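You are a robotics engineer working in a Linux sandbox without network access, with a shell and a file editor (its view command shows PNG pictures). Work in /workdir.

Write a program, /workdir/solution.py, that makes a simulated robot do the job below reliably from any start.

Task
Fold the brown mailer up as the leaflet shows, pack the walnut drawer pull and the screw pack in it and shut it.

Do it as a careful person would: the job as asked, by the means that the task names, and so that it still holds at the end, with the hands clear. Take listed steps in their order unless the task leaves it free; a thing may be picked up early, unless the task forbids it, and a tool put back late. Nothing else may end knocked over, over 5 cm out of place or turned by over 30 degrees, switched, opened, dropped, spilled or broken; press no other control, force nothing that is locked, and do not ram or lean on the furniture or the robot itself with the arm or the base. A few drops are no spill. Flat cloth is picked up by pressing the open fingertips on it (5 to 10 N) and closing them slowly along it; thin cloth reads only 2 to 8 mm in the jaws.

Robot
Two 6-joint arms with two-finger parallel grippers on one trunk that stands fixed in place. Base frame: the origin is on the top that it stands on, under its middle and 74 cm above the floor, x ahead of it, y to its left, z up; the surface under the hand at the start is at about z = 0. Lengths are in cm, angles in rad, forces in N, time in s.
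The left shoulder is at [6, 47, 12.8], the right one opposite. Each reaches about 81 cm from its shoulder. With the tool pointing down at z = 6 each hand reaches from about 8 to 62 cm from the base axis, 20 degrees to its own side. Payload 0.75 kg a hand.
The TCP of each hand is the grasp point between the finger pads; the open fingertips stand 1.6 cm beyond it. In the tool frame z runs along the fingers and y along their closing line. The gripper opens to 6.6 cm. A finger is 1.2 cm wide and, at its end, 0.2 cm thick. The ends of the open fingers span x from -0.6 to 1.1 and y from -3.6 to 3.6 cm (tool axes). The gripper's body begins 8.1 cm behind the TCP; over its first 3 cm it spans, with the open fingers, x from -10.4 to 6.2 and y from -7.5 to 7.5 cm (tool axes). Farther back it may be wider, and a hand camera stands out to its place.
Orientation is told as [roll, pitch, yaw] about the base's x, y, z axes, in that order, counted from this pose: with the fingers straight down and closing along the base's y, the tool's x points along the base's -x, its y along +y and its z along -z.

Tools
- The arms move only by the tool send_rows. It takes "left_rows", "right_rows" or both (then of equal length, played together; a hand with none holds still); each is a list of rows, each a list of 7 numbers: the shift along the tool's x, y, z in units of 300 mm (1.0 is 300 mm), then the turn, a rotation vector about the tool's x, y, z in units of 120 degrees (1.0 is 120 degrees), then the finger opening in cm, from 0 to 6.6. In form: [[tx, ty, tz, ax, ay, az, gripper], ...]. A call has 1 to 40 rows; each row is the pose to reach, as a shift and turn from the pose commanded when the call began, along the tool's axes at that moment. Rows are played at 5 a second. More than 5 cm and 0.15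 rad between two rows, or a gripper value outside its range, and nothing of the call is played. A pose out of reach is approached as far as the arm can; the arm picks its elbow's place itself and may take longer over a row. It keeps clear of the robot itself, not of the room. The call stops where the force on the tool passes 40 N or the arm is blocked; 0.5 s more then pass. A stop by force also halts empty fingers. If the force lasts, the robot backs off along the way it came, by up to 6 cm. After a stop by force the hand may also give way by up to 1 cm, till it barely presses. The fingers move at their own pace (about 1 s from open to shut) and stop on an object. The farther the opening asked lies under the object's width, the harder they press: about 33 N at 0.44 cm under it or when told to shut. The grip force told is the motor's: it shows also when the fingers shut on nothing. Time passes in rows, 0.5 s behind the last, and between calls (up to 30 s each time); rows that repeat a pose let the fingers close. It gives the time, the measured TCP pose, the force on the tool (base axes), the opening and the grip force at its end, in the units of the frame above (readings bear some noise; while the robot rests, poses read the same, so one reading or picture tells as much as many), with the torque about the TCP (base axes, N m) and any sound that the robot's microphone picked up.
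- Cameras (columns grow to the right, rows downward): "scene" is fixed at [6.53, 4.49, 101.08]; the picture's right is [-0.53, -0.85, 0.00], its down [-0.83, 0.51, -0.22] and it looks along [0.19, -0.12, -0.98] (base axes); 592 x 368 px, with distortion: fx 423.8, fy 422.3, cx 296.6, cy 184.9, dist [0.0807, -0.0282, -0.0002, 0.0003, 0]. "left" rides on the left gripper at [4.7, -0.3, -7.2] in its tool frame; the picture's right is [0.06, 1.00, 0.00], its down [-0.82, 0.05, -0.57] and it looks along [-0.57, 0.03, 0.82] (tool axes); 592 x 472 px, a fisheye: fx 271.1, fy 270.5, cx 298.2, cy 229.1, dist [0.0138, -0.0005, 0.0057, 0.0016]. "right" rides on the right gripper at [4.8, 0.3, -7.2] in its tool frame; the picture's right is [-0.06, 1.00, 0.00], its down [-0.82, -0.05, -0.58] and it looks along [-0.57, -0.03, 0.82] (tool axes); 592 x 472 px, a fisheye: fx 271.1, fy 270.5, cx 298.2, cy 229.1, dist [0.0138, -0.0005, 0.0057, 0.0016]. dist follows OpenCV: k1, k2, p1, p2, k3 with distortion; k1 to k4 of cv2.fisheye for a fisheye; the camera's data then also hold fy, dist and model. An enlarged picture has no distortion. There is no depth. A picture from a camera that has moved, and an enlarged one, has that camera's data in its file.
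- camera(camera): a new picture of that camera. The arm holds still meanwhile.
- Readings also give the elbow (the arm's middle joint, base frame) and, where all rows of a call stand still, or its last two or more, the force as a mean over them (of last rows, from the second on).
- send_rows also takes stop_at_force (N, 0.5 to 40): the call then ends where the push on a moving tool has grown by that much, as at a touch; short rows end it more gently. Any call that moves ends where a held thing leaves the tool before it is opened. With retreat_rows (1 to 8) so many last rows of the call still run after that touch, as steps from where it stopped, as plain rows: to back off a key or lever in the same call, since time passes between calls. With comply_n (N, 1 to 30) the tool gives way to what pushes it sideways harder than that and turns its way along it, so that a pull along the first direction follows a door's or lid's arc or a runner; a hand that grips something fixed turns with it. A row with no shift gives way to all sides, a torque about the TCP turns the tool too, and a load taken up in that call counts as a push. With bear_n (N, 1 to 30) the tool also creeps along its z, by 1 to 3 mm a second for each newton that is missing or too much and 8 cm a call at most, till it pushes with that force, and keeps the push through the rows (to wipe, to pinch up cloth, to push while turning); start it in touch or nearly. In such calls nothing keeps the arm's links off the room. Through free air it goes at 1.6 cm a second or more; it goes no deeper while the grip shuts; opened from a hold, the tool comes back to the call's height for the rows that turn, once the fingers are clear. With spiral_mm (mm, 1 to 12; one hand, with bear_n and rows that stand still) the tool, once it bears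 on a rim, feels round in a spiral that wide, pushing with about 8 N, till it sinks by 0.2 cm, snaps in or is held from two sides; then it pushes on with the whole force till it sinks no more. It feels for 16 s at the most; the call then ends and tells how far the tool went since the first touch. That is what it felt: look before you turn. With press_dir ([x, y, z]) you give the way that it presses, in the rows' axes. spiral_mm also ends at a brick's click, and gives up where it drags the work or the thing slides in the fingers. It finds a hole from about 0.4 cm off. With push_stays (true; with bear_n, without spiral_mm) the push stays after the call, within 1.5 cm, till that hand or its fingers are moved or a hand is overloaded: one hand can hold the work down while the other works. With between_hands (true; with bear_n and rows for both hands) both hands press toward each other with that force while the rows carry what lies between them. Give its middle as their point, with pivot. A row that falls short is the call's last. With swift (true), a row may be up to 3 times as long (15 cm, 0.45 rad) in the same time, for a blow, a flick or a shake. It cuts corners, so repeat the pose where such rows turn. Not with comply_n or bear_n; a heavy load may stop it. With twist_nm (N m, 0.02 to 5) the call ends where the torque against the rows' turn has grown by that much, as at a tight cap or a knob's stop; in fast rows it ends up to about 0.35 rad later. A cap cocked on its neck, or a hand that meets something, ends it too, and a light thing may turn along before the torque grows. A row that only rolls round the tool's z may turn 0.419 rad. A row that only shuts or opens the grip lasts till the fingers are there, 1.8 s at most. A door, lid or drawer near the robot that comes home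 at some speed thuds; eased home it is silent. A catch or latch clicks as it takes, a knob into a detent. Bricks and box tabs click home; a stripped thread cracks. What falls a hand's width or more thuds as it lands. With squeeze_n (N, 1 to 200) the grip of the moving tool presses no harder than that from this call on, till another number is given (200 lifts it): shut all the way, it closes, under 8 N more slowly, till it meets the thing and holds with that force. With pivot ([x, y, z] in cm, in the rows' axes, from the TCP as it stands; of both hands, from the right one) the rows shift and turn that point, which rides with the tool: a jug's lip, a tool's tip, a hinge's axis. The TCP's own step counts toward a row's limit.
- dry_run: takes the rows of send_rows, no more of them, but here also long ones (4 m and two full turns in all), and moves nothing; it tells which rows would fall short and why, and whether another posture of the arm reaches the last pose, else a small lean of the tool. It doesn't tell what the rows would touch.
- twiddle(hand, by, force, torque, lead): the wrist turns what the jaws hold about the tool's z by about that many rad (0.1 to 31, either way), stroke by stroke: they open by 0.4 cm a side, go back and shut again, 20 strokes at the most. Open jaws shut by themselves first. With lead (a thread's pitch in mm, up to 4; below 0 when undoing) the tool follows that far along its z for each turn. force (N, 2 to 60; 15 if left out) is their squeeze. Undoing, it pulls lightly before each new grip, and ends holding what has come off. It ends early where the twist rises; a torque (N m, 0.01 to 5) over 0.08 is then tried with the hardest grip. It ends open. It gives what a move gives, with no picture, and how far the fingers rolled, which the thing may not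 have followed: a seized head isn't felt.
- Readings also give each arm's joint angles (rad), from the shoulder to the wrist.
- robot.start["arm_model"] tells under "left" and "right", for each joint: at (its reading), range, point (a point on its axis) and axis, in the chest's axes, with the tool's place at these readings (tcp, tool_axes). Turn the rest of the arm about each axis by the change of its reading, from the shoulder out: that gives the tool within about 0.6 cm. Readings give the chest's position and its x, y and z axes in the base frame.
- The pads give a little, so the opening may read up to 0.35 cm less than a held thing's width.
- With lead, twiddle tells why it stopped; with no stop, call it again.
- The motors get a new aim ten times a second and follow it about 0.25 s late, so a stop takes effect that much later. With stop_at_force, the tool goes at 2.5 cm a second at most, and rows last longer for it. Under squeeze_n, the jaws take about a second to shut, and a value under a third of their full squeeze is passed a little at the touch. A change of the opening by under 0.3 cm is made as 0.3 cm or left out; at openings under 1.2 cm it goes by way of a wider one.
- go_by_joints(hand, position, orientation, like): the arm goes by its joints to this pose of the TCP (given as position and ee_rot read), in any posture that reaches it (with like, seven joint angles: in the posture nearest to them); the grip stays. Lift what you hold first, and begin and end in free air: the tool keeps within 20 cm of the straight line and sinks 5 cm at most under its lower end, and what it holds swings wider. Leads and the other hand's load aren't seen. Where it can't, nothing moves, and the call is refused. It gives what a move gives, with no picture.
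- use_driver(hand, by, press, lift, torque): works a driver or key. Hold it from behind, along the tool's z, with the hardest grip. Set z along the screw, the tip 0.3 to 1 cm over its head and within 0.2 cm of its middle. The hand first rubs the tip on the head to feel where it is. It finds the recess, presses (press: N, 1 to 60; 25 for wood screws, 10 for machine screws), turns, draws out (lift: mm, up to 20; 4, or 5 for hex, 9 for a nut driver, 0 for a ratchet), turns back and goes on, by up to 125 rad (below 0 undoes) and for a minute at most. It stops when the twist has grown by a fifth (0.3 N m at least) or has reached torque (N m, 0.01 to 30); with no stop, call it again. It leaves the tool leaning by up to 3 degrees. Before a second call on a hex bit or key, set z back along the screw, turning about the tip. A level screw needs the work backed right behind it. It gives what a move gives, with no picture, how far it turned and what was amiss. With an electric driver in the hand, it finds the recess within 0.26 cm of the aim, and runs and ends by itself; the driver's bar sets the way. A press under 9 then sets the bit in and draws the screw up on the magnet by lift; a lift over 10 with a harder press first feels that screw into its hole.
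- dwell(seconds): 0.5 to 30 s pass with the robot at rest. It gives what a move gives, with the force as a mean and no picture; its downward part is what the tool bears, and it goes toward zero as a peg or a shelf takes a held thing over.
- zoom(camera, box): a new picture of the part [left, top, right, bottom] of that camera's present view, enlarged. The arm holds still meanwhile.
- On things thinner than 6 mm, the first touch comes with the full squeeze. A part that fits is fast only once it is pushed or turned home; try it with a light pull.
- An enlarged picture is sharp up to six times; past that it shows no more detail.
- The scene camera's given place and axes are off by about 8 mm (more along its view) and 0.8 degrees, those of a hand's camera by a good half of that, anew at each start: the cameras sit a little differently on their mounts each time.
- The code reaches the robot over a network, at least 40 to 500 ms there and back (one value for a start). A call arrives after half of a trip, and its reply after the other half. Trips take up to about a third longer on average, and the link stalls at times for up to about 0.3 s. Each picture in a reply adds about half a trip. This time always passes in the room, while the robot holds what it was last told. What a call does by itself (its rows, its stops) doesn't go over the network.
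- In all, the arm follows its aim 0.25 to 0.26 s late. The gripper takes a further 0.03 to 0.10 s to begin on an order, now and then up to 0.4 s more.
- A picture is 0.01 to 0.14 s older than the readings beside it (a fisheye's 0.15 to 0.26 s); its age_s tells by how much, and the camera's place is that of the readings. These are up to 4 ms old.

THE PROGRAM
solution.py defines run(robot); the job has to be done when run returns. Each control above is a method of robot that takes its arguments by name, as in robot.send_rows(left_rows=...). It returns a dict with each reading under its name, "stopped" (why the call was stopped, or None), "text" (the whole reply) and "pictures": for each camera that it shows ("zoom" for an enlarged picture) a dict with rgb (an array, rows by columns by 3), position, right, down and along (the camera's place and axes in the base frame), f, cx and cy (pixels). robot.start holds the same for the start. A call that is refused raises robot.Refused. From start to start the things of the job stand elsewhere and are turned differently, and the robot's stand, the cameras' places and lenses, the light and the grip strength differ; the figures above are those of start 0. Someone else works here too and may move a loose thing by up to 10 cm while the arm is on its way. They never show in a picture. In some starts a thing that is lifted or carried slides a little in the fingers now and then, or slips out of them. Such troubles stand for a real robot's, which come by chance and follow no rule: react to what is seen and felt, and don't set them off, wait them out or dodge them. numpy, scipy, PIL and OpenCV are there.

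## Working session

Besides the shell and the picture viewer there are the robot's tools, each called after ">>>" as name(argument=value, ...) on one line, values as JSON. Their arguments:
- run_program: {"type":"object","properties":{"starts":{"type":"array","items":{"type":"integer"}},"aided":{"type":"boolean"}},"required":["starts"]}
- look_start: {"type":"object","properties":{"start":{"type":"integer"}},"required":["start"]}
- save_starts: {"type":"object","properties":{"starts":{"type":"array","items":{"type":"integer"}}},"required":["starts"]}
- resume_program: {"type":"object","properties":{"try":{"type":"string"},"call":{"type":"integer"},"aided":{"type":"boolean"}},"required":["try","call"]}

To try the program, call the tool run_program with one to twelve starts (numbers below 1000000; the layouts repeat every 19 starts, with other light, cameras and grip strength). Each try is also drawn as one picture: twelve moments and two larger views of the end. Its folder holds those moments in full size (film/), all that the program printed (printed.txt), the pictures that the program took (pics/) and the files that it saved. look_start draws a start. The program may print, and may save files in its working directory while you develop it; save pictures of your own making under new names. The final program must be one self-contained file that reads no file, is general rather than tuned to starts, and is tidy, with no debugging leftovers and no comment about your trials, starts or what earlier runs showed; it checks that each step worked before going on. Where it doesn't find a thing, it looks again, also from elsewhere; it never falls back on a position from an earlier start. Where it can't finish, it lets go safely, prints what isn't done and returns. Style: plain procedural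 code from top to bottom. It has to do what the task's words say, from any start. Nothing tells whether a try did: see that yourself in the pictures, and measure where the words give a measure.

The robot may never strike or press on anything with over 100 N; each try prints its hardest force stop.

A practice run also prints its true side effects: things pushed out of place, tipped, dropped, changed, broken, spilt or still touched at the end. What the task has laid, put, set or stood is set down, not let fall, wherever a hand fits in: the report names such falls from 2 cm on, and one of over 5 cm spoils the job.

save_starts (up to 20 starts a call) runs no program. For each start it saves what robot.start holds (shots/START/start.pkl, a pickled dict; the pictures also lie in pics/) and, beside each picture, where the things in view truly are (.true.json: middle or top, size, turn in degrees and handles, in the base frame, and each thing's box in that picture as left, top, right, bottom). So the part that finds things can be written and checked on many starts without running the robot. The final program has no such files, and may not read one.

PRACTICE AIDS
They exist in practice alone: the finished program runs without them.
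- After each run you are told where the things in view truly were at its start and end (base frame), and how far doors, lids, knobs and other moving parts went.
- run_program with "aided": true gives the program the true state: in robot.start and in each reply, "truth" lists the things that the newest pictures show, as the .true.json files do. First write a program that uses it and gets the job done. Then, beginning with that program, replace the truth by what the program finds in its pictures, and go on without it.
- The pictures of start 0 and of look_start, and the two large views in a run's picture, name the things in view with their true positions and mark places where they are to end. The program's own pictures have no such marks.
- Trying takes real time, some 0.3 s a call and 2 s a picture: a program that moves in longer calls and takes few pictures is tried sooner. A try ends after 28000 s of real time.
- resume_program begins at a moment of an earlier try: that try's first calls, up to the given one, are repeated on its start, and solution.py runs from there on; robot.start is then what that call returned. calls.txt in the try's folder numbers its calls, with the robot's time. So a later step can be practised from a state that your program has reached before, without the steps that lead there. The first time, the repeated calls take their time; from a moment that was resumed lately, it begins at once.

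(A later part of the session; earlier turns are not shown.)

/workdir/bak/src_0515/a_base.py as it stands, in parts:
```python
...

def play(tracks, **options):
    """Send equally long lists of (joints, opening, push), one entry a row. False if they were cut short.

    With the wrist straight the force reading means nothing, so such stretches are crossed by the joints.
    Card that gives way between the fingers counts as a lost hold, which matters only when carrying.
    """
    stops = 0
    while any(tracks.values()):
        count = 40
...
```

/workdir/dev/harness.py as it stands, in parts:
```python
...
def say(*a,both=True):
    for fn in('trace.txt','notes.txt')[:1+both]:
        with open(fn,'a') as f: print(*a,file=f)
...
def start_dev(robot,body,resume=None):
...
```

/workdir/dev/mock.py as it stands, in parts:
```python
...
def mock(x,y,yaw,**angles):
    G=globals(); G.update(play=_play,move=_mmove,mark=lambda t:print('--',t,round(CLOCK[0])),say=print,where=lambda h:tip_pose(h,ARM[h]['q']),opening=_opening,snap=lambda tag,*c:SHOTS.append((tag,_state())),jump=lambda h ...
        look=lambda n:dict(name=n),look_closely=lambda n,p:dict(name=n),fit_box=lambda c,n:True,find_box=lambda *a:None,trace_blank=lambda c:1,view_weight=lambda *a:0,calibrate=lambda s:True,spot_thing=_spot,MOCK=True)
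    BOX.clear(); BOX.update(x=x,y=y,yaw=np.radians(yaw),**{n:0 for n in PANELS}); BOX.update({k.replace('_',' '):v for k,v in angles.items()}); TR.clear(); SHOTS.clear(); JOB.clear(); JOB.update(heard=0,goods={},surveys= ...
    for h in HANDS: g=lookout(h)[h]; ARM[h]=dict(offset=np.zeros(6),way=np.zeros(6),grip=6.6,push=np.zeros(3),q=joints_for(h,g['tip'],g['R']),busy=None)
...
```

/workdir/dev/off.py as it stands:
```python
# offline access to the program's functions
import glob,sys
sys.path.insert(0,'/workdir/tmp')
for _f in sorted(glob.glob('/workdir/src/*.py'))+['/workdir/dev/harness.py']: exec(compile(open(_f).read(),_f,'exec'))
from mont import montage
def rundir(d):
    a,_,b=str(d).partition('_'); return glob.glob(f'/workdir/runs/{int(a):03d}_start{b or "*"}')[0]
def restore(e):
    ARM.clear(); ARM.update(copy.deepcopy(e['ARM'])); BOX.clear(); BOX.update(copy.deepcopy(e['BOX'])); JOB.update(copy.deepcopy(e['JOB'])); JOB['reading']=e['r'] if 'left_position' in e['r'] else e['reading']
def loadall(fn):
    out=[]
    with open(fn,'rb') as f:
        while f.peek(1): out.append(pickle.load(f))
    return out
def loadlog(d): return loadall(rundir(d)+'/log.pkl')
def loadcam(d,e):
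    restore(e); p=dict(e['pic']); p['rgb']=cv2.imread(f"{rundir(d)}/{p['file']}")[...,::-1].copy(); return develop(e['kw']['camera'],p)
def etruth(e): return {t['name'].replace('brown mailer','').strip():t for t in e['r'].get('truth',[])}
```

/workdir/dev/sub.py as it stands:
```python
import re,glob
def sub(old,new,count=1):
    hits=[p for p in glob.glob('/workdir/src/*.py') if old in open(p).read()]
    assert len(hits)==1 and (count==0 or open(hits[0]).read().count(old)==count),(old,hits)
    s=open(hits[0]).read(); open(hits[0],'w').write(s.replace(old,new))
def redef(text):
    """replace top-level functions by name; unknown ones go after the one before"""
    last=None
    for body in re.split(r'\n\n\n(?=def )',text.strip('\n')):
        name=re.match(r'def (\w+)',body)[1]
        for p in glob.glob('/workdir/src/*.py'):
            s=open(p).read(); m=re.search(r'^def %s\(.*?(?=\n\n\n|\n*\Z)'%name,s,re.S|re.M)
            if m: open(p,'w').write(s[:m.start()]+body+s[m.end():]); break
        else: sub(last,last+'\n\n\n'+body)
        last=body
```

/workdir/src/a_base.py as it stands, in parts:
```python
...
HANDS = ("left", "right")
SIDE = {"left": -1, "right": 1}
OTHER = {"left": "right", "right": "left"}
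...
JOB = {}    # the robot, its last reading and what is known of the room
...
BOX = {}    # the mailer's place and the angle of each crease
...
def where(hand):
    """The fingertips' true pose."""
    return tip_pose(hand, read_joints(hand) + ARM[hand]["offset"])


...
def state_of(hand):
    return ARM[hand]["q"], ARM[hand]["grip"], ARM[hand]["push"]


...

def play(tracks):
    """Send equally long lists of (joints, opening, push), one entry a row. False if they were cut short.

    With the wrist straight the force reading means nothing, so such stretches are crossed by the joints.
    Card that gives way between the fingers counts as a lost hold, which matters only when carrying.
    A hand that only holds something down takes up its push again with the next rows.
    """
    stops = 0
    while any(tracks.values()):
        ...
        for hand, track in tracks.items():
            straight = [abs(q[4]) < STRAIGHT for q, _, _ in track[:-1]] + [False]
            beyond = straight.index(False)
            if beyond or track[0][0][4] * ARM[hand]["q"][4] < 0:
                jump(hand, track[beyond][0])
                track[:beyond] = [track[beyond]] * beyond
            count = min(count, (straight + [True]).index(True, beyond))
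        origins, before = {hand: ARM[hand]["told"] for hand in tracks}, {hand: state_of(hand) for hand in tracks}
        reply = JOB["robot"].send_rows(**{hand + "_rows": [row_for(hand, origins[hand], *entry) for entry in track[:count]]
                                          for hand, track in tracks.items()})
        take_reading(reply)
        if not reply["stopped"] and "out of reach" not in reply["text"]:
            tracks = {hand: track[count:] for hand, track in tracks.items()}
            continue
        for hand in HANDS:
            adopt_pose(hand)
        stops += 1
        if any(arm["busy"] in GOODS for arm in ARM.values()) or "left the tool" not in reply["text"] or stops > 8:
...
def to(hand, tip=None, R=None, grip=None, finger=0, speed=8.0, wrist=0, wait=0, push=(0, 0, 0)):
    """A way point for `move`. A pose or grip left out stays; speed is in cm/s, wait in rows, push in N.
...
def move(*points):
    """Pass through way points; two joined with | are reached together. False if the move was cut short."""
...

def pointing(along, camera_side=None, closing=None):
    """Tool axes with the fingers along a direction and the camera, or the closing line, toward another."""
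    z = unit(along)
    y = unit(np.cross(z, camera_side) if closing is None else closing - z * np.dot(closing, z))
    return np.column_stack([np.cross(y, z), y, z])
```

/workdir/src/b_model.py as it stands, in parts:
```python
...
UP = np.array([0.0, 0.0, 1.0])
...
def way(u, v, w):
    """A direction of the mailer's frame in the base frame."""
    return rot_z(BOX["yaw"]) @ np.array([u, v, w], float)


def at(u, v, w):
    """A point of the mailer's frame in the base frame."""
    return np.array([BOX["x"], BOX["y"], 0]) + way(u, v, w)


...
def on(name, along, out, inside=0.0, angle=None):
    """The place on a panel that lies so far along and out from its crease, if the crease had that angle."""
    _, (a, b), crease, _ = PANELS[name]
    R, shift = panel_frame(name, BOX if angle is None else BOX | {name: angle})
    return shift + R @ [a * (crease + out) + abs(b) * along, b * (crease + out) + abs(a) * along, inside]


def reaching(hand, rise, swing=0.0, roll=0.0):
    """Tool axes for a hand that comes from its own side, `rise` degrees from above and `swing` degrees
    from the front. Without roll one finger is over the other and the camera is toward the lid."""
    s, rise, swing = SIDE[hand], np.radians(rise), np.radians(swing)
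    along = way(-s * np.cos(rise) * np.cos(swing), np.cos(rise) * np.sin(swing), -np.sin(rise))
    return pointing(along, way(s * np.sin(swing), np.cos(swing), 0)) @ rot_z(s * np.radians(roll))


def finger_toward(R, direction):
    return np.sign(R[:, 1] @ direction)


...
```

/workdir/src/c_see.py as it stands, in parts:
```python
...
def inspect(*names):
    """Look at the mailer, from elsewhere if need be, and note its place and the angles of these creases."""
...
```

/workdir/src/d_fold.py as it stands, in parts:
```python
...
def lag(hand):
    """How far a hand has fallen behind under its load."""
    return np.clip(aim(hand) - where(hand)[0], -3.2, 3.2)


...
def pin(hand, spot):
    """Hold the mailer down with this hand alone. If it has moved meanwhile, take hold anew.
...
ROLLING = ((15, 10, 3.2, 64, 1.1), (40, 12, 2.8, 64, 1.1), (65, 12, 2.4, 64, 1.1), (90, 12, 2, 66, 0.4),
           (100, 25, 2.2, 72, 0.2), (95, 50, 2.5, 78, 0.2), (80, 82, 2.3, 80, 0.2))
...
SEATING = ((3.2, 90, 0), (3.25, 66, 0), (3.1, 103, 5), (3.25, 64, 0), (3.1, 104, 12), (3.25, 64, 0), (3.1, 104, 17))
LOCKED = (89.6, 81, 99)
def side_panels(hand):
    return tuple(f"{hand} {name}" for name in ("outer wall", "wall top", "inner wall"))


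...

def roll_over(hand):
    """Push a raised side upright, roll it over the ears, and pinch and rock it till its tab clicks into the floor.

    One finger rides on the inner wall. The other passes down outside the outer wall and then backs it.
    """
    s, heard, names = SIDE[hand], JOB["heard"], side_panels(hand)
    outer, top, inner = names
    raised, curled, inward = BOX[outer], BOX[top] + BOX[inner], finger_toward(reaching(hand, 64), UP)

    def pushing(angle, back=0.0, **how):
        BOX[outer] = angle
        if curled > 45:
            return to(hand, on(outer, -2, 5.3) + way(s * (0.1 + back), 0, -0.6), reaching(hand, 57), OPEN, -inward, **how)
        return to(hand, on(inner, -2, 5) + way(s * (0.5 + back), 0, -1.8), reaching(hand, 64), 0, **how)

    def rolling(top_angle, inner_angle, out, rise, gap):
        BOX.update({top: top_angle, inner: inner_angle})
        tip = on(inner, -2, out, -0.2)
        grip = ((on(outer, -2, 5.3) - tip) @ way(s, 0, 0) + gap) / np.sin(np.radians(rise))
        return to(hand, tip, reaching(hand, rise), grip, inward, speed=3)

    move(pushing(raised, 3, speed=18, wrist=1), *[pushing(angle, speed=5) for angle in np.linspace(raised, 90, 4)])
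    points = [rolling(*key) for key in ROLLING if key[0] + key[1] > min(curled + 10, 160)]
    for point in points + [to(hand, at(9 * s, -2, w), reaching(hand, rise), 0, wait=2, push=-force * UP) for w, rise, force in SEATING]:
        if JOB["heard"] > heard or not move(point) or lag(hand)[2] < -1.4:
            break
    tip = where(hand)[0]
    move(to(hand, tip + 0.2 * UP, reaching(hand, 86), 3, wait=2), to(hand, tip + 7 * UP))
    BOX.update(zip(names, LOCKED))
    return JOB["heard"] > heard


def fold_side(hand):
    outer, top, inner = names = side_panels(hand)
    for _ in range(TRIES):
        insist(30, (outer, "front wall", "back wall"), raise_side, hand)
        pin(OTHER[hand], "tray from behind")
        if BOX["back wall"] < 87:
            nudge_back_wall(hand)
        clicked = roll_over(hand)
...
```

```bash
cd /workdir; ./tr 55 19 0 999
```

```text
/workdir/runs/054_start19/state_302.pkl
TRY ((3.2, 90, 0), (3.1, 90, 12), (3.1, 90, 22), (3.1, 82, 22), (3.1, 98, 22), (3.1, 110, 22), (3.1, 84, 22), (3.1, 110, 22))
[303] roll_over: fw=88 lbe=92 lfe=90 rbe=89 rfe=89 riw=79 rlw=16 row=87 rwt=37 | 17.5,0.5,-88 | l[1 -5 -2] r[3 1 -4]g6.42
[304] roll_over: riw=101 rwt=50 | 17.5,0.5,-88 | l[1 -5 -2] r[1 1 -1]g2.38
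[305] roll_over: riw=111 row=89 | 17.5,0.5,-88 | l[1 -5 -2] r[0 0 -1]
[306] roll_over: riw=120 row=90 rwt=60 | 17.5,0.5,-88 | l[1 -5 -2] r[-1 0 -1]g0.80
[307] roll_over: | 17.5,0.5,-88 | l[1 -5 -2] r[-1 0 0]g0.80
[308] roll_over: | 17.5,0.5,-88 | l[1 -5 -2] r[-1 0 -1]g0.80
[309] roll_over: | 17.5,0.5,-88 | l[1 -5 -2] r[-1 0 -1]g0.95
[310] roll_over: riw=117 rwt=63 | 17.5,0.5,-88 | l[1 -5 -2] r[0 0 -3]g0.93
[311] roll_over: | 17.5,0.5,-88 | l[1 -5 -2] r[2 0 -4]g1.52
[312] roll_over: riw=120 rwt=60 | 17.5,0.3,-89 | l[1 -5 -2] r[0 -1 -6]g0.88
[313] roll_over: riw=118 rwt=62 | 17.4,0.3,-89 | l[1 -5 -2] r[5 -2 -9]g1.70
[314] roll_over: riw=79 row=52 rwt=37 | 17.5,0.3,-89 | l[1 -5 -2] r[0 0 -3]
TRY ((3.25, 64, 0), (3.25, 64, 12), (3.25, 64, 22), (3.25, 64, 22), (3.25, 64, 22), (3.25, 76, 22), (3.25, 90, 22), (3.25, 66, 0), (3.1, 90, 0), (3.1,
[315] roll_over: row=88 | 17.5,0.3,-89 | l[1 -5 -2] r[3 1 -4]
[316] roll_over: riw=102 rwt=50 | 17.5,0.4,-89 | l[1 -5 -2] r[2 1 -1]g2.33
[317] roll_over: riw=114 | 17.5,0.4,-89 | l[1 -5 -2] r[1 1 -2]g1.62
[318] roll_over: riw=132 row=90 rwt=29 | 17.5,0.4,-89 | l[1 -5 -2] r[-3 1 -1]g1.65
[319] roll_over: | 17.5,0.3,-89 | l[1 -5 -2] r[-3 1 -1]g1.65
[320] roll_over: rwt=31 | 17.5,0.3,-89 | l[1 -5 -2] r[-3 0 -1]g1.65
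[321] roll_over: riw=131 | 17.5,0.3,-89 | l[1 -5 -2] r[-3 0 -1]g1.65
[322] roll_over: rwt=33 | 17.5,0.3,-89 | l[1 -5 -2] r[-3 0 -1]g1.68
[323] roll_over: riw=122 rwt=54 | 17.5,0.3,-89 | l[1 -5 -2] r[0 0 -3]g1.15
[324] roll_over: riw=119 rwt=60 | 17.5,0.3,-89 | l[1 -5 -2] r[1 0 -4]g0.80
[325] roll_over: riw=131 rwt=33 | 17.4,0.2,-89 | l[1 -5 -2] r[-2 0 -3]g1.65
[326] roll_over: riw=119 rwt=60 | 17.4,0.2,-89 | l[2 -5 -2] r[2 -1 -3]g0.80
[327] roll_over: rwt=62 | 17.4,0.2,-89 t1 | l[1 -5 -2] r[4 0 -2]g1.18
[328] roll_over: riw=128 rwt=40 | 17.4,0.2,-89 | l[1 -5 -2] r[-1 0 -4]g1.48
[329] roll_over: riw=120 rwt=60 | 17.3,0.1,-90 | l[2 -6 -2] r[3 -2 -4]g0.85
[330] roll_over: riw=118 rwt=62 | 17.3,0.1,-90 | l[1 -6 -2] r[5 -2 -6]g1.27
[331] roll_over: riw=79 row=52 rwt=37 | 17.3,0.1,-89 | l[1 -6 -2] r[1 0 -3]
```

```bash
cd /workdir && cat > tmp/ed.py <<'E'
exec(open('/workdir/dev/sub.py').read())
sub('def play(tracks):','def play(tracks, **options):')
sub('''for entry in track[:count]]
                                          for hand, track in tracks.items()})''','''for entry in track[:count]]
                                          for hand, track in tracks.items()}, **options)''')
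sub('''def pointing(''','''def limit_grip(hand, force=200):
    play({hand: [state_of(hand)]}, squeeze_n=force)


def pointing(''')
E
python3 tmp/ed.py; cat > dev/e.py <<'E'
def body():
    G=globals()
    for N,S in ((12,((3.4,90,0),(3.0,90,0),(2.6,90,5),(2.2,90,12))),(12,((3.2,90,0),(3.25,66,0),(3.1,103,5))),(8,((3.4,90,0),(2.6,90,5),(2.2,90,12),(3.25,66,0),(3.1,103,5))),(18,((3.4,90,0),(2.6,90,5),(2.2,90,12),(3.25,66,0),(3.1,103,5)))):
        G['SEATING']=S; say('TRY',N,S); BOX.update(zip(side_panels('right'),(52,40,79))); limit_grip('right',N)
        if roll_over('right'): break
def run(robot): start_dev(robot,body,[(54,19,302)])
E
./mk dev/e.py
```

```text
(no output)
```

>>> resume_program(try="054_start19", call=302, aided=true)

```text
start 19: the program ran to its end; ended at 848 s after 40 calls; force stops 0; side effects: order box is still touched; picture: runs/056_start19/film.png
truly, at the start (base frame, cm): brown mailer middle [22.3, 5.4, 0.2], turned -62.0 degrees; walnut drawer pull middle [18.9, -28.0, 1.3], turned -86.0 degrees; brown mailer inside top [22.7, 5.6, 0.3], turned -62.0 degrees; screw pack middle [40.0, -21.4, 1.1], turned 174.0 degrees; brown mailer lid middle [36.0, 12.6, 0.2], turned to -0.0 degrees (shut 90.0, open 0.0); brown mailer back wall middle [29.2, 9.0, 0.2], turned to -0.0 degrees (shut 90.0, open 0.0); brown mailer right lid wing middle [40.8, 3.7, 0.2], turned to 0.0 degrees (shut 90.0, open 0.0); brown mailer right back ear middle [34.4, -1.0, 0.2], turned to 0.0 degrees (shut 90.0, open 0.0); brown mailer tuck flap middle [42.4, 16.0, 0.2], turned to -0.0 degrees (shut 90.0, open 0.0); brown mailer left lid wing middle [31.3, 21.6, 0.2], turned to 0.0 degrees (shut 90.0, open 0.0); brown mailer right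 outer wall middle [28.0, -5.2, 0.2], turned to -0.0 degrees (shut 90.0, open 0.0); brown mailer left back ear middle [23.8, 18.9, 0.2], turned to 0.0 degrees (shut 90.0, open 0.0); brown mailer right wall top middle [29.4, -7.9, 0.2], turned to -0.0 degrees (shut 90.0, open 0.0); brown mailer right inner wall middle [30.7, -10.4, 0.2], turned to 0.0 degrees (shut 90.0, open 0.0); brown mailer left outer wall middle [16.7, 16.0, 0.2], turned to -0.0 degrees (shut 90.0, open 0.0); mailer leaflet middle [61.5, 10.1, 13.3], turned -86.0 degrees
truly, at the end (base frame, cm): brown mailer middle [17.5, 0.2, 0.2], turned -89.0 degrees; walnut drawer pull middle [31.7, -45.1, 1.3], turned 179.0 degrees; brown mailer inside top [17.9, 0.2, 0.3], turned -89.0 degrees; screw pack middle [37.6, -37.1, 1.1], turned -160.0 degrees; brown mailer left front ear middle [14.3, 9.2, 2.7], turned to 89.3 degrees (shut 90.0, open 0.0); brown mailer left outer wall middle [17.3, 12.2, 0.2], turned to 1.0 degrees (shut 90.0, open 0.0); brown mailer right inner wall middle [17.7, -10.0, 5.8], turned to 78.8 degrees (shut 90.0, open 0.0); brown mailer left back ear middle [20.4, 9.2, 2.8], turned to 92.2 degrees (shut 90.0, open 0.0); brown mailer right lid wing middle [22.8, -9.7, 10.5], turned to 16.1 degrees (shut 90.0, open 0.0); brown mailer left wall top middle [17.2, 15.2, 0.2], turned to -0.4 degrees (shut 90.0, open 0.0); brown mailer right wall top middle [17.8, -12.4, 4.7], turned to 31.7 degrees (shut 90.0, open 0.0); brown mailer right front ear middle [14.7, -8.9, 2.8], turned to 88.4 degrees (shut 90.0, open 0.0); brown mailer front wall middle [12.3, 0.1, 2.8], turned to 87.7 degrees (shut 90.0, open 0.0); brown mailer right outer wall middle [17.7, -10.8, 2.3], turned to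 52.0 degrees (shut 90.0, open 0.0); brown mailer right back ear middle [20.7, -8.8, 2.8], turned to 88.1 degrees (shut 90.0, open 0.0); brown mailer left inner wall middle [17.1, 18.1, 0.3], turned to 0.4 degrees (shut 90.0, open 0.0)
truly, parts that move: brown mailer lid turns from 90 (shut) to 0 (open) degrees: -0 at the start, -0.3 to -0 on the way, -0.1 at the end; brown mailer back wall turns from 90 (shut) to 0 (open) degrees: -0 at the start, -0 to 87.9 on the way, 87.4 at the end; brown mailer right lid wing turns from 90 (shut) to 0 (open) degrees: 0 at the start, 0 to 16.1 on the way, 16.1 at the end; brown mailer right back ear turns from 90 (shut) to 0 (open) degrees: 0 at the start, 0 to 92.9 on the way, 88.1 at the end; brown mailer tuck flap turns from 90 (shut) to 0 (open) degrees: -0 at the start, -0 to 0.1 on the way, 0.1 at the end; brown mailer left lid wing turns from 90 (shut) to 0 (open) degrees: 0 at the start, 0 to 0.6 on the way, 0.6 at the end; brown mailer right outer wall turns from 90 (shut) to 0 (open) degrees: -0 at the start, -0 to 90.6 on the way, 52 at the end; brown mailer left back ear turns from 90 (shut) to 0 (open) degrees: 0 at the start, 0 to 92.3 on the way, 92.2 at the end
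```

```bash
cd /workdir; ./tr 56 19 0 999
```

```text
/workdir/runs/054_start19/state_302.pkl
TRY 12 ((3.4, 90, 0), (3.0, 90, 0), (2.6, 90, 5), (2.2, 90, 12))
[304] roll_over: bw=87 fw=88 lbe=92 lfe=90 rbe=89 rfe=89 riw=79 rlw=16 row=88 rwt=37 | 17.5,0.5,-88 | l[1 -5 -2] r[2 1 -3]g6.42
[305] roll_over: rbe=93 riw=110 row=81 rwt=17 | 17.5,0.5,-88 | l[1 -5 -2] r[-3 1 5]g3.95
[306] roll_over: rbe=90 riw=112 rwt=15 | 17.5,0.5,-88 | l[1 -5 -2] r[-6 1 4]g3.80
[307] roll_over: riw=120 row=82 rwt=8 | 17.5,0.5,-88 | l[1 -5 -2] r[-9 1 6]g3.73
[308] roll_over: | 17.5,0.5,-88 | l[1 -5 -2] r[-9 1 9]g3.67
[309] roll_over: riw=123 row=84 | 17.5,0.5,-88 | l[1 -5 -2] r[-10 1 10]g3.50
 ! 310 stopped in row 1 (right hand): the held thing left the tool
[311] roll_over: riw=120 row=90 rwt=60 | 17.4,0.0,-88 | l[1 -5 -2] r[4 -2 -3]g0.82
[312] roll_over: rbe=88 riw=79 row=52 rwt=32 | 17.5,0.0,-88 | l[1 -5 -2] r[0 0 -1]
TRY 12 ((3.2, 90, 0), (3.25, 66, 0), (3.1, 103, 5))
[314] roll_over: rbe=90 row=90 | 17.5,0.1,-88 | l[0 -5 -2] r[4 2 -3]
[315] roll_over: riw=115 row=83 rwt=15 | 17.5,0.1,-88 | l[0 -5 -2] r[-1 1 1]g3.83
[316] roll_over: riw=107 row=87 rwt=41 | 17.5,0.1,-88 | l[0 -5 -2] r[0 1 -2]g2.50
[317] roll_over: riw=124 row=90 rwt=50 | 17.5,0.1,-88 | l[0 -5 -2] r[2 1 -2]g1.00
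[318] roll_over: riw=130 rwt=34 | 17.5,0.1,-88 | l[0 -5 -2] r[0 1 0]g1.57
[319] roll_over: riw=120 rwt=60 | 17.4,0.1,-89 | l[0 -5 -2] r[5 0 -3]g1.20
[320] roll_over: rbe=88 riw=79 row=52 rwt=32 | 17.4,0.1,-89 | l[0 -5 -2] r[0 1 -2]
TRY 8 ((3.4, 90, 0), (2.6, 90, 5), (2.2, 90, 12), (3.25, 66, 0), (3.1, 103, 5))
[322] roll_over: rbe=90 row=90 | 17.5,0.1,-89 | l[0 -5 -2] r[3 1 -2]
[323] roll_over: rbe=92 riw=109 row=81 rwt=18 | 17.5,0.1,-89 | l[0 -5 -2] r[-2 1 2]g4.12
[324] roll_over: rbe=89 riw=113 rwt=16 | 17.5,0.1,-89 | l[0 -5 -2] r[-4 1 2]g3.95
[325] roll_over: riw=119 row=83 rwt=11 | 17.5,0.1,-89 | l[0 -5 -2] r[-6 1 4]g3.83
 ! 326 stopped in row 4 (right hand): the held thing left the tool
[327] roll_over: riw=123 row=90 rwt=52 | 17.5,0.1,-89 | l[0 -5 -2] r[2 -1 -4]g1.02
[328] roll_over: riw=120 rwt=60 | 17.5,0.1,-89 | l[0 -5 -2] r[3 -2 -4]g0.82
[329] roll_over: rwt=40 | 17.5,0.1,-88 | l[0 -5 -2] r[0 -1 -2]g1.90
[330] roll_over: rwt=59 | 17.5,0.1,-88 | l[0 -5 -2] r[5 -1 -4]g1.25
[331] roll_over: riw=79 row=52 rwt=32 | 17.5,0.1,-88 | l[0 -5 -2] r[0 0 -2]
TRY 18 ((3.4, 90, 0), (2.6, 90, 5), (2.2, 90, 12), (3.25, 66, 0), (3.1, 103, 5))
[333] roll_over: row=90 | 17.5,0.1,-88 | l[0 -5 -2] r[3 0 -3]
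[334] roll_over: rbe=93 rfe=92 riw=104 rwt=43 | 17.5,0.2,-88 | l[-1 -4 -2] r[2 1 -2]
 ! 335 stopped in row 1 (right hand): the held thing left the tool
[336] roll_over: riw=114 rwt=46 | 17.6,0.2,-88 | l[-1 -4 -2] r[1 1 -3]
[337] roll_over: rbe=90 rfe=90 riw=123 rwt=55 | 17.6,0.2,-88 | l[-2 -4 -2] r[1 1 -3]g0.85
[338] roll_over: riw=120 rwt=59 | 17.6,0.2,-88 | l[-2 -4 -2] r[2 1 3]g0.82
[339] roll_over: | 17.6,0.2,-88 | l[-2 -4 -2] r[2 1 6]g0.82
[340] roll_over: riw=129 rwt=35 | 17.5,0.2,-89 | l[-2 -4 -2] r[-2 1 -4]g1.68
[341] roll_over: riw=119 rwt=60 | 17.5,0.2,-89 | l[-1 -4 -2] r[4 0 -4]g1.20
[342] roll_over: rbe=88 riw=79 row=52 rwt=32 | 17.5,0.2,-89 | l[-2 -4 -2] r[0 1 -2]
```

```bash
cd /workdir && cat > tmp/ed.py <<'E'
exec(open('/workdir/dev/sub.py').read())
sub('def play(tracks, **options):','def play(tracks):')
sub('tracks.items()}, **options)','tracks.items()})')
sub('''def limit_grip(hand, force=200):
    play({hand: [state_of(hand)]}, squeeze_n=force)


''','')
redef('''
def roll_over(hand):
    """Push a raised side upright, roll it over the ears, and pinch and rock it till its tab clicks into the floor.

    One finger rides on the inner wall. The other passes down outside the outer wall and then backs it.
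    The tab only goes down if the top's crease has set well, so that one is held folded for a while.
    """
    s, heard, names = SIDE[hand], JOB["heard"], side_panels(hand)
    outer, top, inner = names
    raised, curled, inward = BOX[outer], BOX[top] + BOX[inner], finger_toward(reaching(hand, 64), UP)

    def pushing(angle, back=0.0, **how):
        BOX[outer] = angle
        return to(hand, on(inner, -2, 5) + way(s * (0.5 + back), 0, -1.8), reaching(hand, 64), 0, **how)

    def rolling(top_angle, inner_angle, out, rise, gap):
        BOX.update(zip(names, (90, top_angle, inner_angle)))
        tip = on(inner, -2, out, -0.2)
        grip = ((on(outer, -2, 5.3) - tip) @ way(s, 0, 0) + gap) / np.sin(np.radians(rise))
        return to(hand, tip, reaching(hand, rise), grip, inward, speed=3, wait=35 * (top_angle == 90))

    move(pushing(raised, 3, speed=18, wrist=1), *[pushing(angle, speed=5) for angle in np.linspace(raised, 90 - curled / 2, 4)])
    points = [rolling(*key) for key in ROLLING if key[0] + key[1] > curled + 10]
    for point in points + [to(hand, at(9 * s, -2, w), reaching(hand, rise), 0, wait=2, push=-force * UP) for w, rise, force in SEATING]:
        if JOB["heard"] > heard or not move(point) or lag(hand)[2] < -1.4:
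            break
    tip = where(hand)[0]
    move(to(hand, tip + 0.2 * UP, reaching(hand, 86), 3, wait=2), to(hand, tip + 7 * UP))
    BOX.update(zip(names, LOCKED))
    return JOB["heard"] > heard


def unroll(hand):
    """Stroke a side that has not locked out flat again, which takes the set out of its inner crease."""
    keys = (5.6, 10, 100), (5.6, 4.9, 100), (11, 4.9, 100), (15, 4.3, 92), (18, 2.8, 80), (19, 0.6, 70), (18, 5, 70), (18, 11, 70)
    move(*[to(hand, at(u * SIDE[hand], -1, w), reaching(hand, rise), 0, speed=5 if k else 18, wrist=int(k == 0), wait=50 * (w < 1))
           for k, (u, w, rise) in enumerate(keys)])
    BOX.update(zip(side_panels(hand), (25, 15, 30)))
''')
E
python3 tmp/ed.py; cat > dev/e.py <<'E'
def body():
    BOX.update(zip(side_panels('right'),(52,40,79)))
    for k in range(2):
        unroll('right'); inspect(*side_panels('right')); BOX.update({n:KNOWN[n]['now'] for n in side_panels('right')})
        if roll_over('right'): break
def run(robot): start_dev(robot,body,[(54,19,302)])
E
./mk dev/e.py; cat > tmp/u.py <<'E'
exec(open('/workdir/dev/mock.py').read())
for hand in HANDS:
    mock(17,0,-90,front_wall=88,back_wall=88,**{f'{h}_{e}_ear':90 for h in HANDS for e in('front','back')}); BOX.update(zip(side_panels(hand),(52,40,79)))
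    pin(OTHER[hand],'tray from behind'); QUIET[0]=False; unroll(hand); QUIET[0]=True
E
python3 tmp/u.py
```

```text
unroll: 20.8s [-0.2  0.9  2.1] [ 0.5  0.7 -1.4] lpole=2.58 hands=0.65
unroll: 20.8s [-0.5  0.7  1.4] [ 0.2  0.9 -2.1] rpole=2.58 hands=0.65
```

```bash
cd /workdir && sed -i 's/(5.6, 10, 100), (5.6, 4.9, 100), (11, 4.9, 100)/(6.2, 10, 90), (6.2, 5, 90), (11, 5, 100)/; s/at(u \* SIDE\[hand\], -1, w)/at(u * SIDE[hand], -1.4, w)/' src/d_fold.py; python3 tmp/u.py; ./mk dev/e.py
```

```text
unroll: 20.2s [-0.2  0.9  2.1] [ 0.5  0.7 -1.4] hands=1.86
unroll: 20.2s [-0.5  0.7  1.4] [ 0.2  0.9 -2.1] hands=1.86
```

>>> resume_program(try="054_start19", call=302, aided=true)

```text
start 19: the program ran to its end; ended at 904 s after 42 calls; force stops 0; side effects: order box is still touched; picture: runs/057_start19/film.png
truly, at the start (base frame, cm): brown mailer middle [22.3, 5.4, 0.2], turned -62.0 degrees; walnut drawer pull middle [18.9, -28.0, 1.3], turned -86.0 degrees; brown mailer inside top [22.7, 5.6, 0.3], turned -62.0 degrees; screw pack middle [40.0, -21.4, 1.1], turned 174.0 degrees; brown mailer lid middle [36.0, 12.6, 0.2], turned to -0.0 degrees (shut 90.0, open 0.0); brown mailer back wall middle [29.2, 9.0, 0.2], turned to -0.0 degrees (shut 90.0, open 0.0); brown mailer right lid wing middle [40.8, 3.7, 0.2], turned to 0.0 degrees (shut 90.0, open 0.0); brown mailer right back ear middle [34.4, -1.0, 0.2], turned to 0.0 degrees (shut 90.0, open 0.0); brown mailer tuck flap middle [42.4, 16.0, 0.2], turned to -0.0 degrees (shut 90.0, open 0.0); brown mailer left lid wing middle [31.3, 21.6, 0.2], turned to 0.0 degrees (shut 90.0, open 0.0); brown mailer right outer wall middle [28.0, -5.2, 0.2], turned to -0.0 degrees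 (shut 90.0, open 0.0); brown mailer left back ear middle [23.8, 18.9, 0.2], turned to 0.0 degrees (shut 90.0, open 0.0); brown mailer right wall top middle [29.4, -7.9, 0.2], turned to -0.0 degrees (shut 90.0, open 0.0); brown mailer right inner wall middle [30.7, -10.4, 0.2], turned to 0.0 degrees (shut 90.0, open 0.0); brown mailer left outer wall middle [16.7, 16.0, 0.2], turned to -0.0 degrees (shut 90.0, open 0.0); mailer leaflet middle [61.5, 10.1, 13.3], turned -86.0 degrees
truly, at the end (base frame, cm): brown mailer middle [17.7, 0.3, 0.2], turned -85.0 degrees; walnut drawer pull middle [31.7, -45.1, 1.3], turned 179.0 degrees; brown mailer inside top [18.1, 0.3, 0.3], turned -85.0 degrees; screw pack middle [37.6, -37.1, 1.1], turned -160.0 degrees; brown mailer left front ear middle [14.0, 9.1, 2.7], turned to 89.3 degrees (shut 90.0, open 0.0); brown mailer left outer wall middle [16.8, 12.3, 0.2], turned to 0.3 degrees (shut 90.0, open 0.0); brown mailer left back ear middle [20.2, 9.4, 2.9], turned to 92.2 degrees (shut 90.0, open 0.0); brown mailer left wall top middle [16.5, 15.2, 0.2], turned to -0.4 degrees (shut 90.0, open 0.0); brown mailer right lid wing middle [24.0, -9.2, 10.5], turned to 19.4 degrees (shut 90.0, open 0.0); brown mailer right front ear middle [15.4, -9.2, 2.7], turned to 82.9 degrees (shut 90.0, open 0.0); brown mailer right inner wall middle [18.9, -14.8, 4.6], turned to 50.2 degrees (shut 90.0, open 0.0); brown mailer front wall middle [12.5, -0.1, 2.8], turned to 88.0 degrees (shut 90.0, open 0.0); brown mailer right back ear middle [21.6, -8.3, 2.9], turned to 92.8 degrees (shut 90.0, open 0.0); brown mailer left inner wall middle [16.3, 18.1, 0.2], turned to 0.4 degrees (shut 90.0, open 0.0); brown mailer right outer wall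 middle [18.6, -11.6, 0.9], turned to 15.8 degrees (shut 90.0, open 0.0); brown mailer right wall top middle [18.9, -14.4, 1.8], turned to 20.9 degrees (shut 90.0, open 0.0)
truly, parts that move: brown mailer lid turns from 90 (shut) to 0 (open) degrees: -0 at the start, -0.3 to -0 on the way, -0.2 at the end; brown mailer back wall turns from 90 (shut) to 0 (open) degrees: -0 at the start, -0 to 87.3 on the way, 84.2 at the end; brown mailer right lid wing turns from 90 (shut) to 0 (open) degrees: 0 at the start, 0 to 19.5 on the way, 19.4 at the end; brown mailer right back ear turns from 90 (shut) to 0 (open) degrees: 0 at the start, 0 to 94.2 on the way, 92.8 at the end; brown mailer tuck flap turns from 90 (shut) to 0 (open) degrees: -0 at the start, -0 to 0.1 on the way, 0.1 at the end; brown mailer left lid wing turns from 90 (shut) to 0 (open) degrees: 0 at the start, 0 to 0.6 on the way, 0.6 at the end; brown mailer right outer wall turns from 90 (shut) to 0 (open) degrees: -0 at the start, -0 to 52 on the way, 15.8 at the end; brown mailer left back ear turns from 90 (shut) to 0 (open) degrees: 0 at the start, 0 to 92.3 on the way, 92.2 at the end
```

```bash
cd /workdir; ./tr 57 19 0 999
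```

```text
/workdir/runs/054_start19/state_302.pkl
[305] unroll: bw=87 fw=88 lbe=92 lfe=89 rbe=88 rfe=88 riw=21 rlw=16 row=12 rwt=12 | 17.5,0.5,-88 | l[0 -5 -2] r[1 0 -3]
[308] see body d[0 -1 -1] row=15/12 rwt=10/12? riw=20/21?
[309] roll_over: bw=84 riw=50 rlw=20 row=48 rwt=29 | 17.5,0.5,-88 | l[0 -5 -2] r[3 0 -3]
[310] roll_over: riw=77 row=28 rwt=40 | 17.5,0.5,-88 | l[0 -5 -2] r[3 0 -2]
[311] roll_over: riw=92 row=16 rwt=46 | 17.5,0.5,-88 | l[0 -5 -2] r[3 0 -2]
[312] roll_over: fw=90 rbe=94 rfe=94 row=27 rwt=54 | 17.5,0.6,-88 | l[0 -5 -2] r[0 0 2]
[313] roll_over: fw=88 rfe=92 riw=103 row=22 | 17.5,0.6,-88 | l[0 -5 -2] r[2 0 -2]
[314] roll_over: riw=108 row=20 | 17.5,0.6,-88 | l[0 -5 -2] r[1 0 -2]
[315] roll_over: row=17 rwt=51 | 17.5,0.6,-88 | l[0 -5 -2] r[1 0 -2]
[316] roll_over: rfe=89 riw=48 rwt=22 | 17.5,0.6,-88 | l[0 -5 -2] r[-1 0 -1]g0.17
[317] roll_over: | 17.5,0.5,-88 | l[0 -6 -2] r[-3 0 -1]g0.80
[318] roll_over: | 17.6,0.4,-87 | l[1 -6 -2] r[2 2 0]g0.42
[319] roll_over: | 17.6,0.4,-87 | l[1 -6 -2] r[-3 3 -2]g0.88
[320] roll_over: fw=91 rfe=86 | 17.6,0.4,-87 | l[1 -6 -2] r[3 4 -1]g0.45
[321] roll_over: fw=89 | 17.6,0.4,-87 | l[1 -6 -2] r[-1 2 -3]g0.95
[322] roll_over: fw=92 row=16 | 17.6,0.4,-87 | l[1 -6 -2] r[4 3 -4]g0.50
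[323] roll_over: fw=88 rfe=83 | 17.6,0.4,-87 | l[1 -6 -2] r[1 1 -2]
[326] unroll: riw=22 row=12 rwt=11 | 17.6,0.4,-87 | l[0 -6 -2] r[1 -1 -2]
[329] see body d[-1 0 0] row=15/12 rwt=9/11? riw=21/22?
[330] roll_over: riw=52 row=47 rwt=29 | 17.6,0.5,-87 | l[0 -6 -2] r[3 -1 -3]
[331] roll_over: riw=80 row=26 rwt=40 | 17.6,0.5,-87 | l[0 -6 -2] r[1 -1 -2]
[332] roll_over: riw=92 row=18 rwt=45 | 17.6,0.5,-87 | l[0 -6 -2] r[1 -1 -2]g4.30
[333] roll_over: rfe=93 row=28 rwt=50 | 17.6,0.5,-87 | l[0 -6 -2] r[-2 -1 3]
[334] roll_over: riw=105 row=20 | 17.6,0.5,-87 | l[0 -6 -2] r[1 0 -1]g3.08
[335] roll_over: riw=108 | 17.6,0.5,-87 | l[0 -6 -2] r[1 0 -1]
[336] roll_over: row=17 | 17.6,0.5,-87 | l[-1 -6 -2] r[1 0 -1]
[337] roll_over: rfe=89 riw=50 rwt=21 | 17.6,0.5,-87 | l[-1 -6 -2] r[0 0 -1]g0.17
[338] roll_over: | 17.6,0.5,-87 | l[0 -6 -2] r[-2 0 -1]g0.80
[339] roll_over: | 17.7,0.4,-86 | l[0 -6 -2] r[2 2 -1]g0.42
[340] roll_over: | 17.7,0.4,-86 | l[0 -6 -2] r[-2 2 -1]g0.90
[341] roll_over: fw=90 rfe=87 | 17.7,0.4,-86 | l[0 -6 -2] r[4 2 -1]g0.45
[342] roll_over: | 17.7,0.3,-86 | l[0 -6 -2] r[-2 1 -3]g0.95
[343] roll_over: fw=93 | 17.7,0.3,-85 | l[1 -6 -2] r[5 4 -4]g0.50
[344] roll_over: fw=88 rfe=83 | 17.7,0.3,-85 | l[1 -6 -2] r[1 0 -3]
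```

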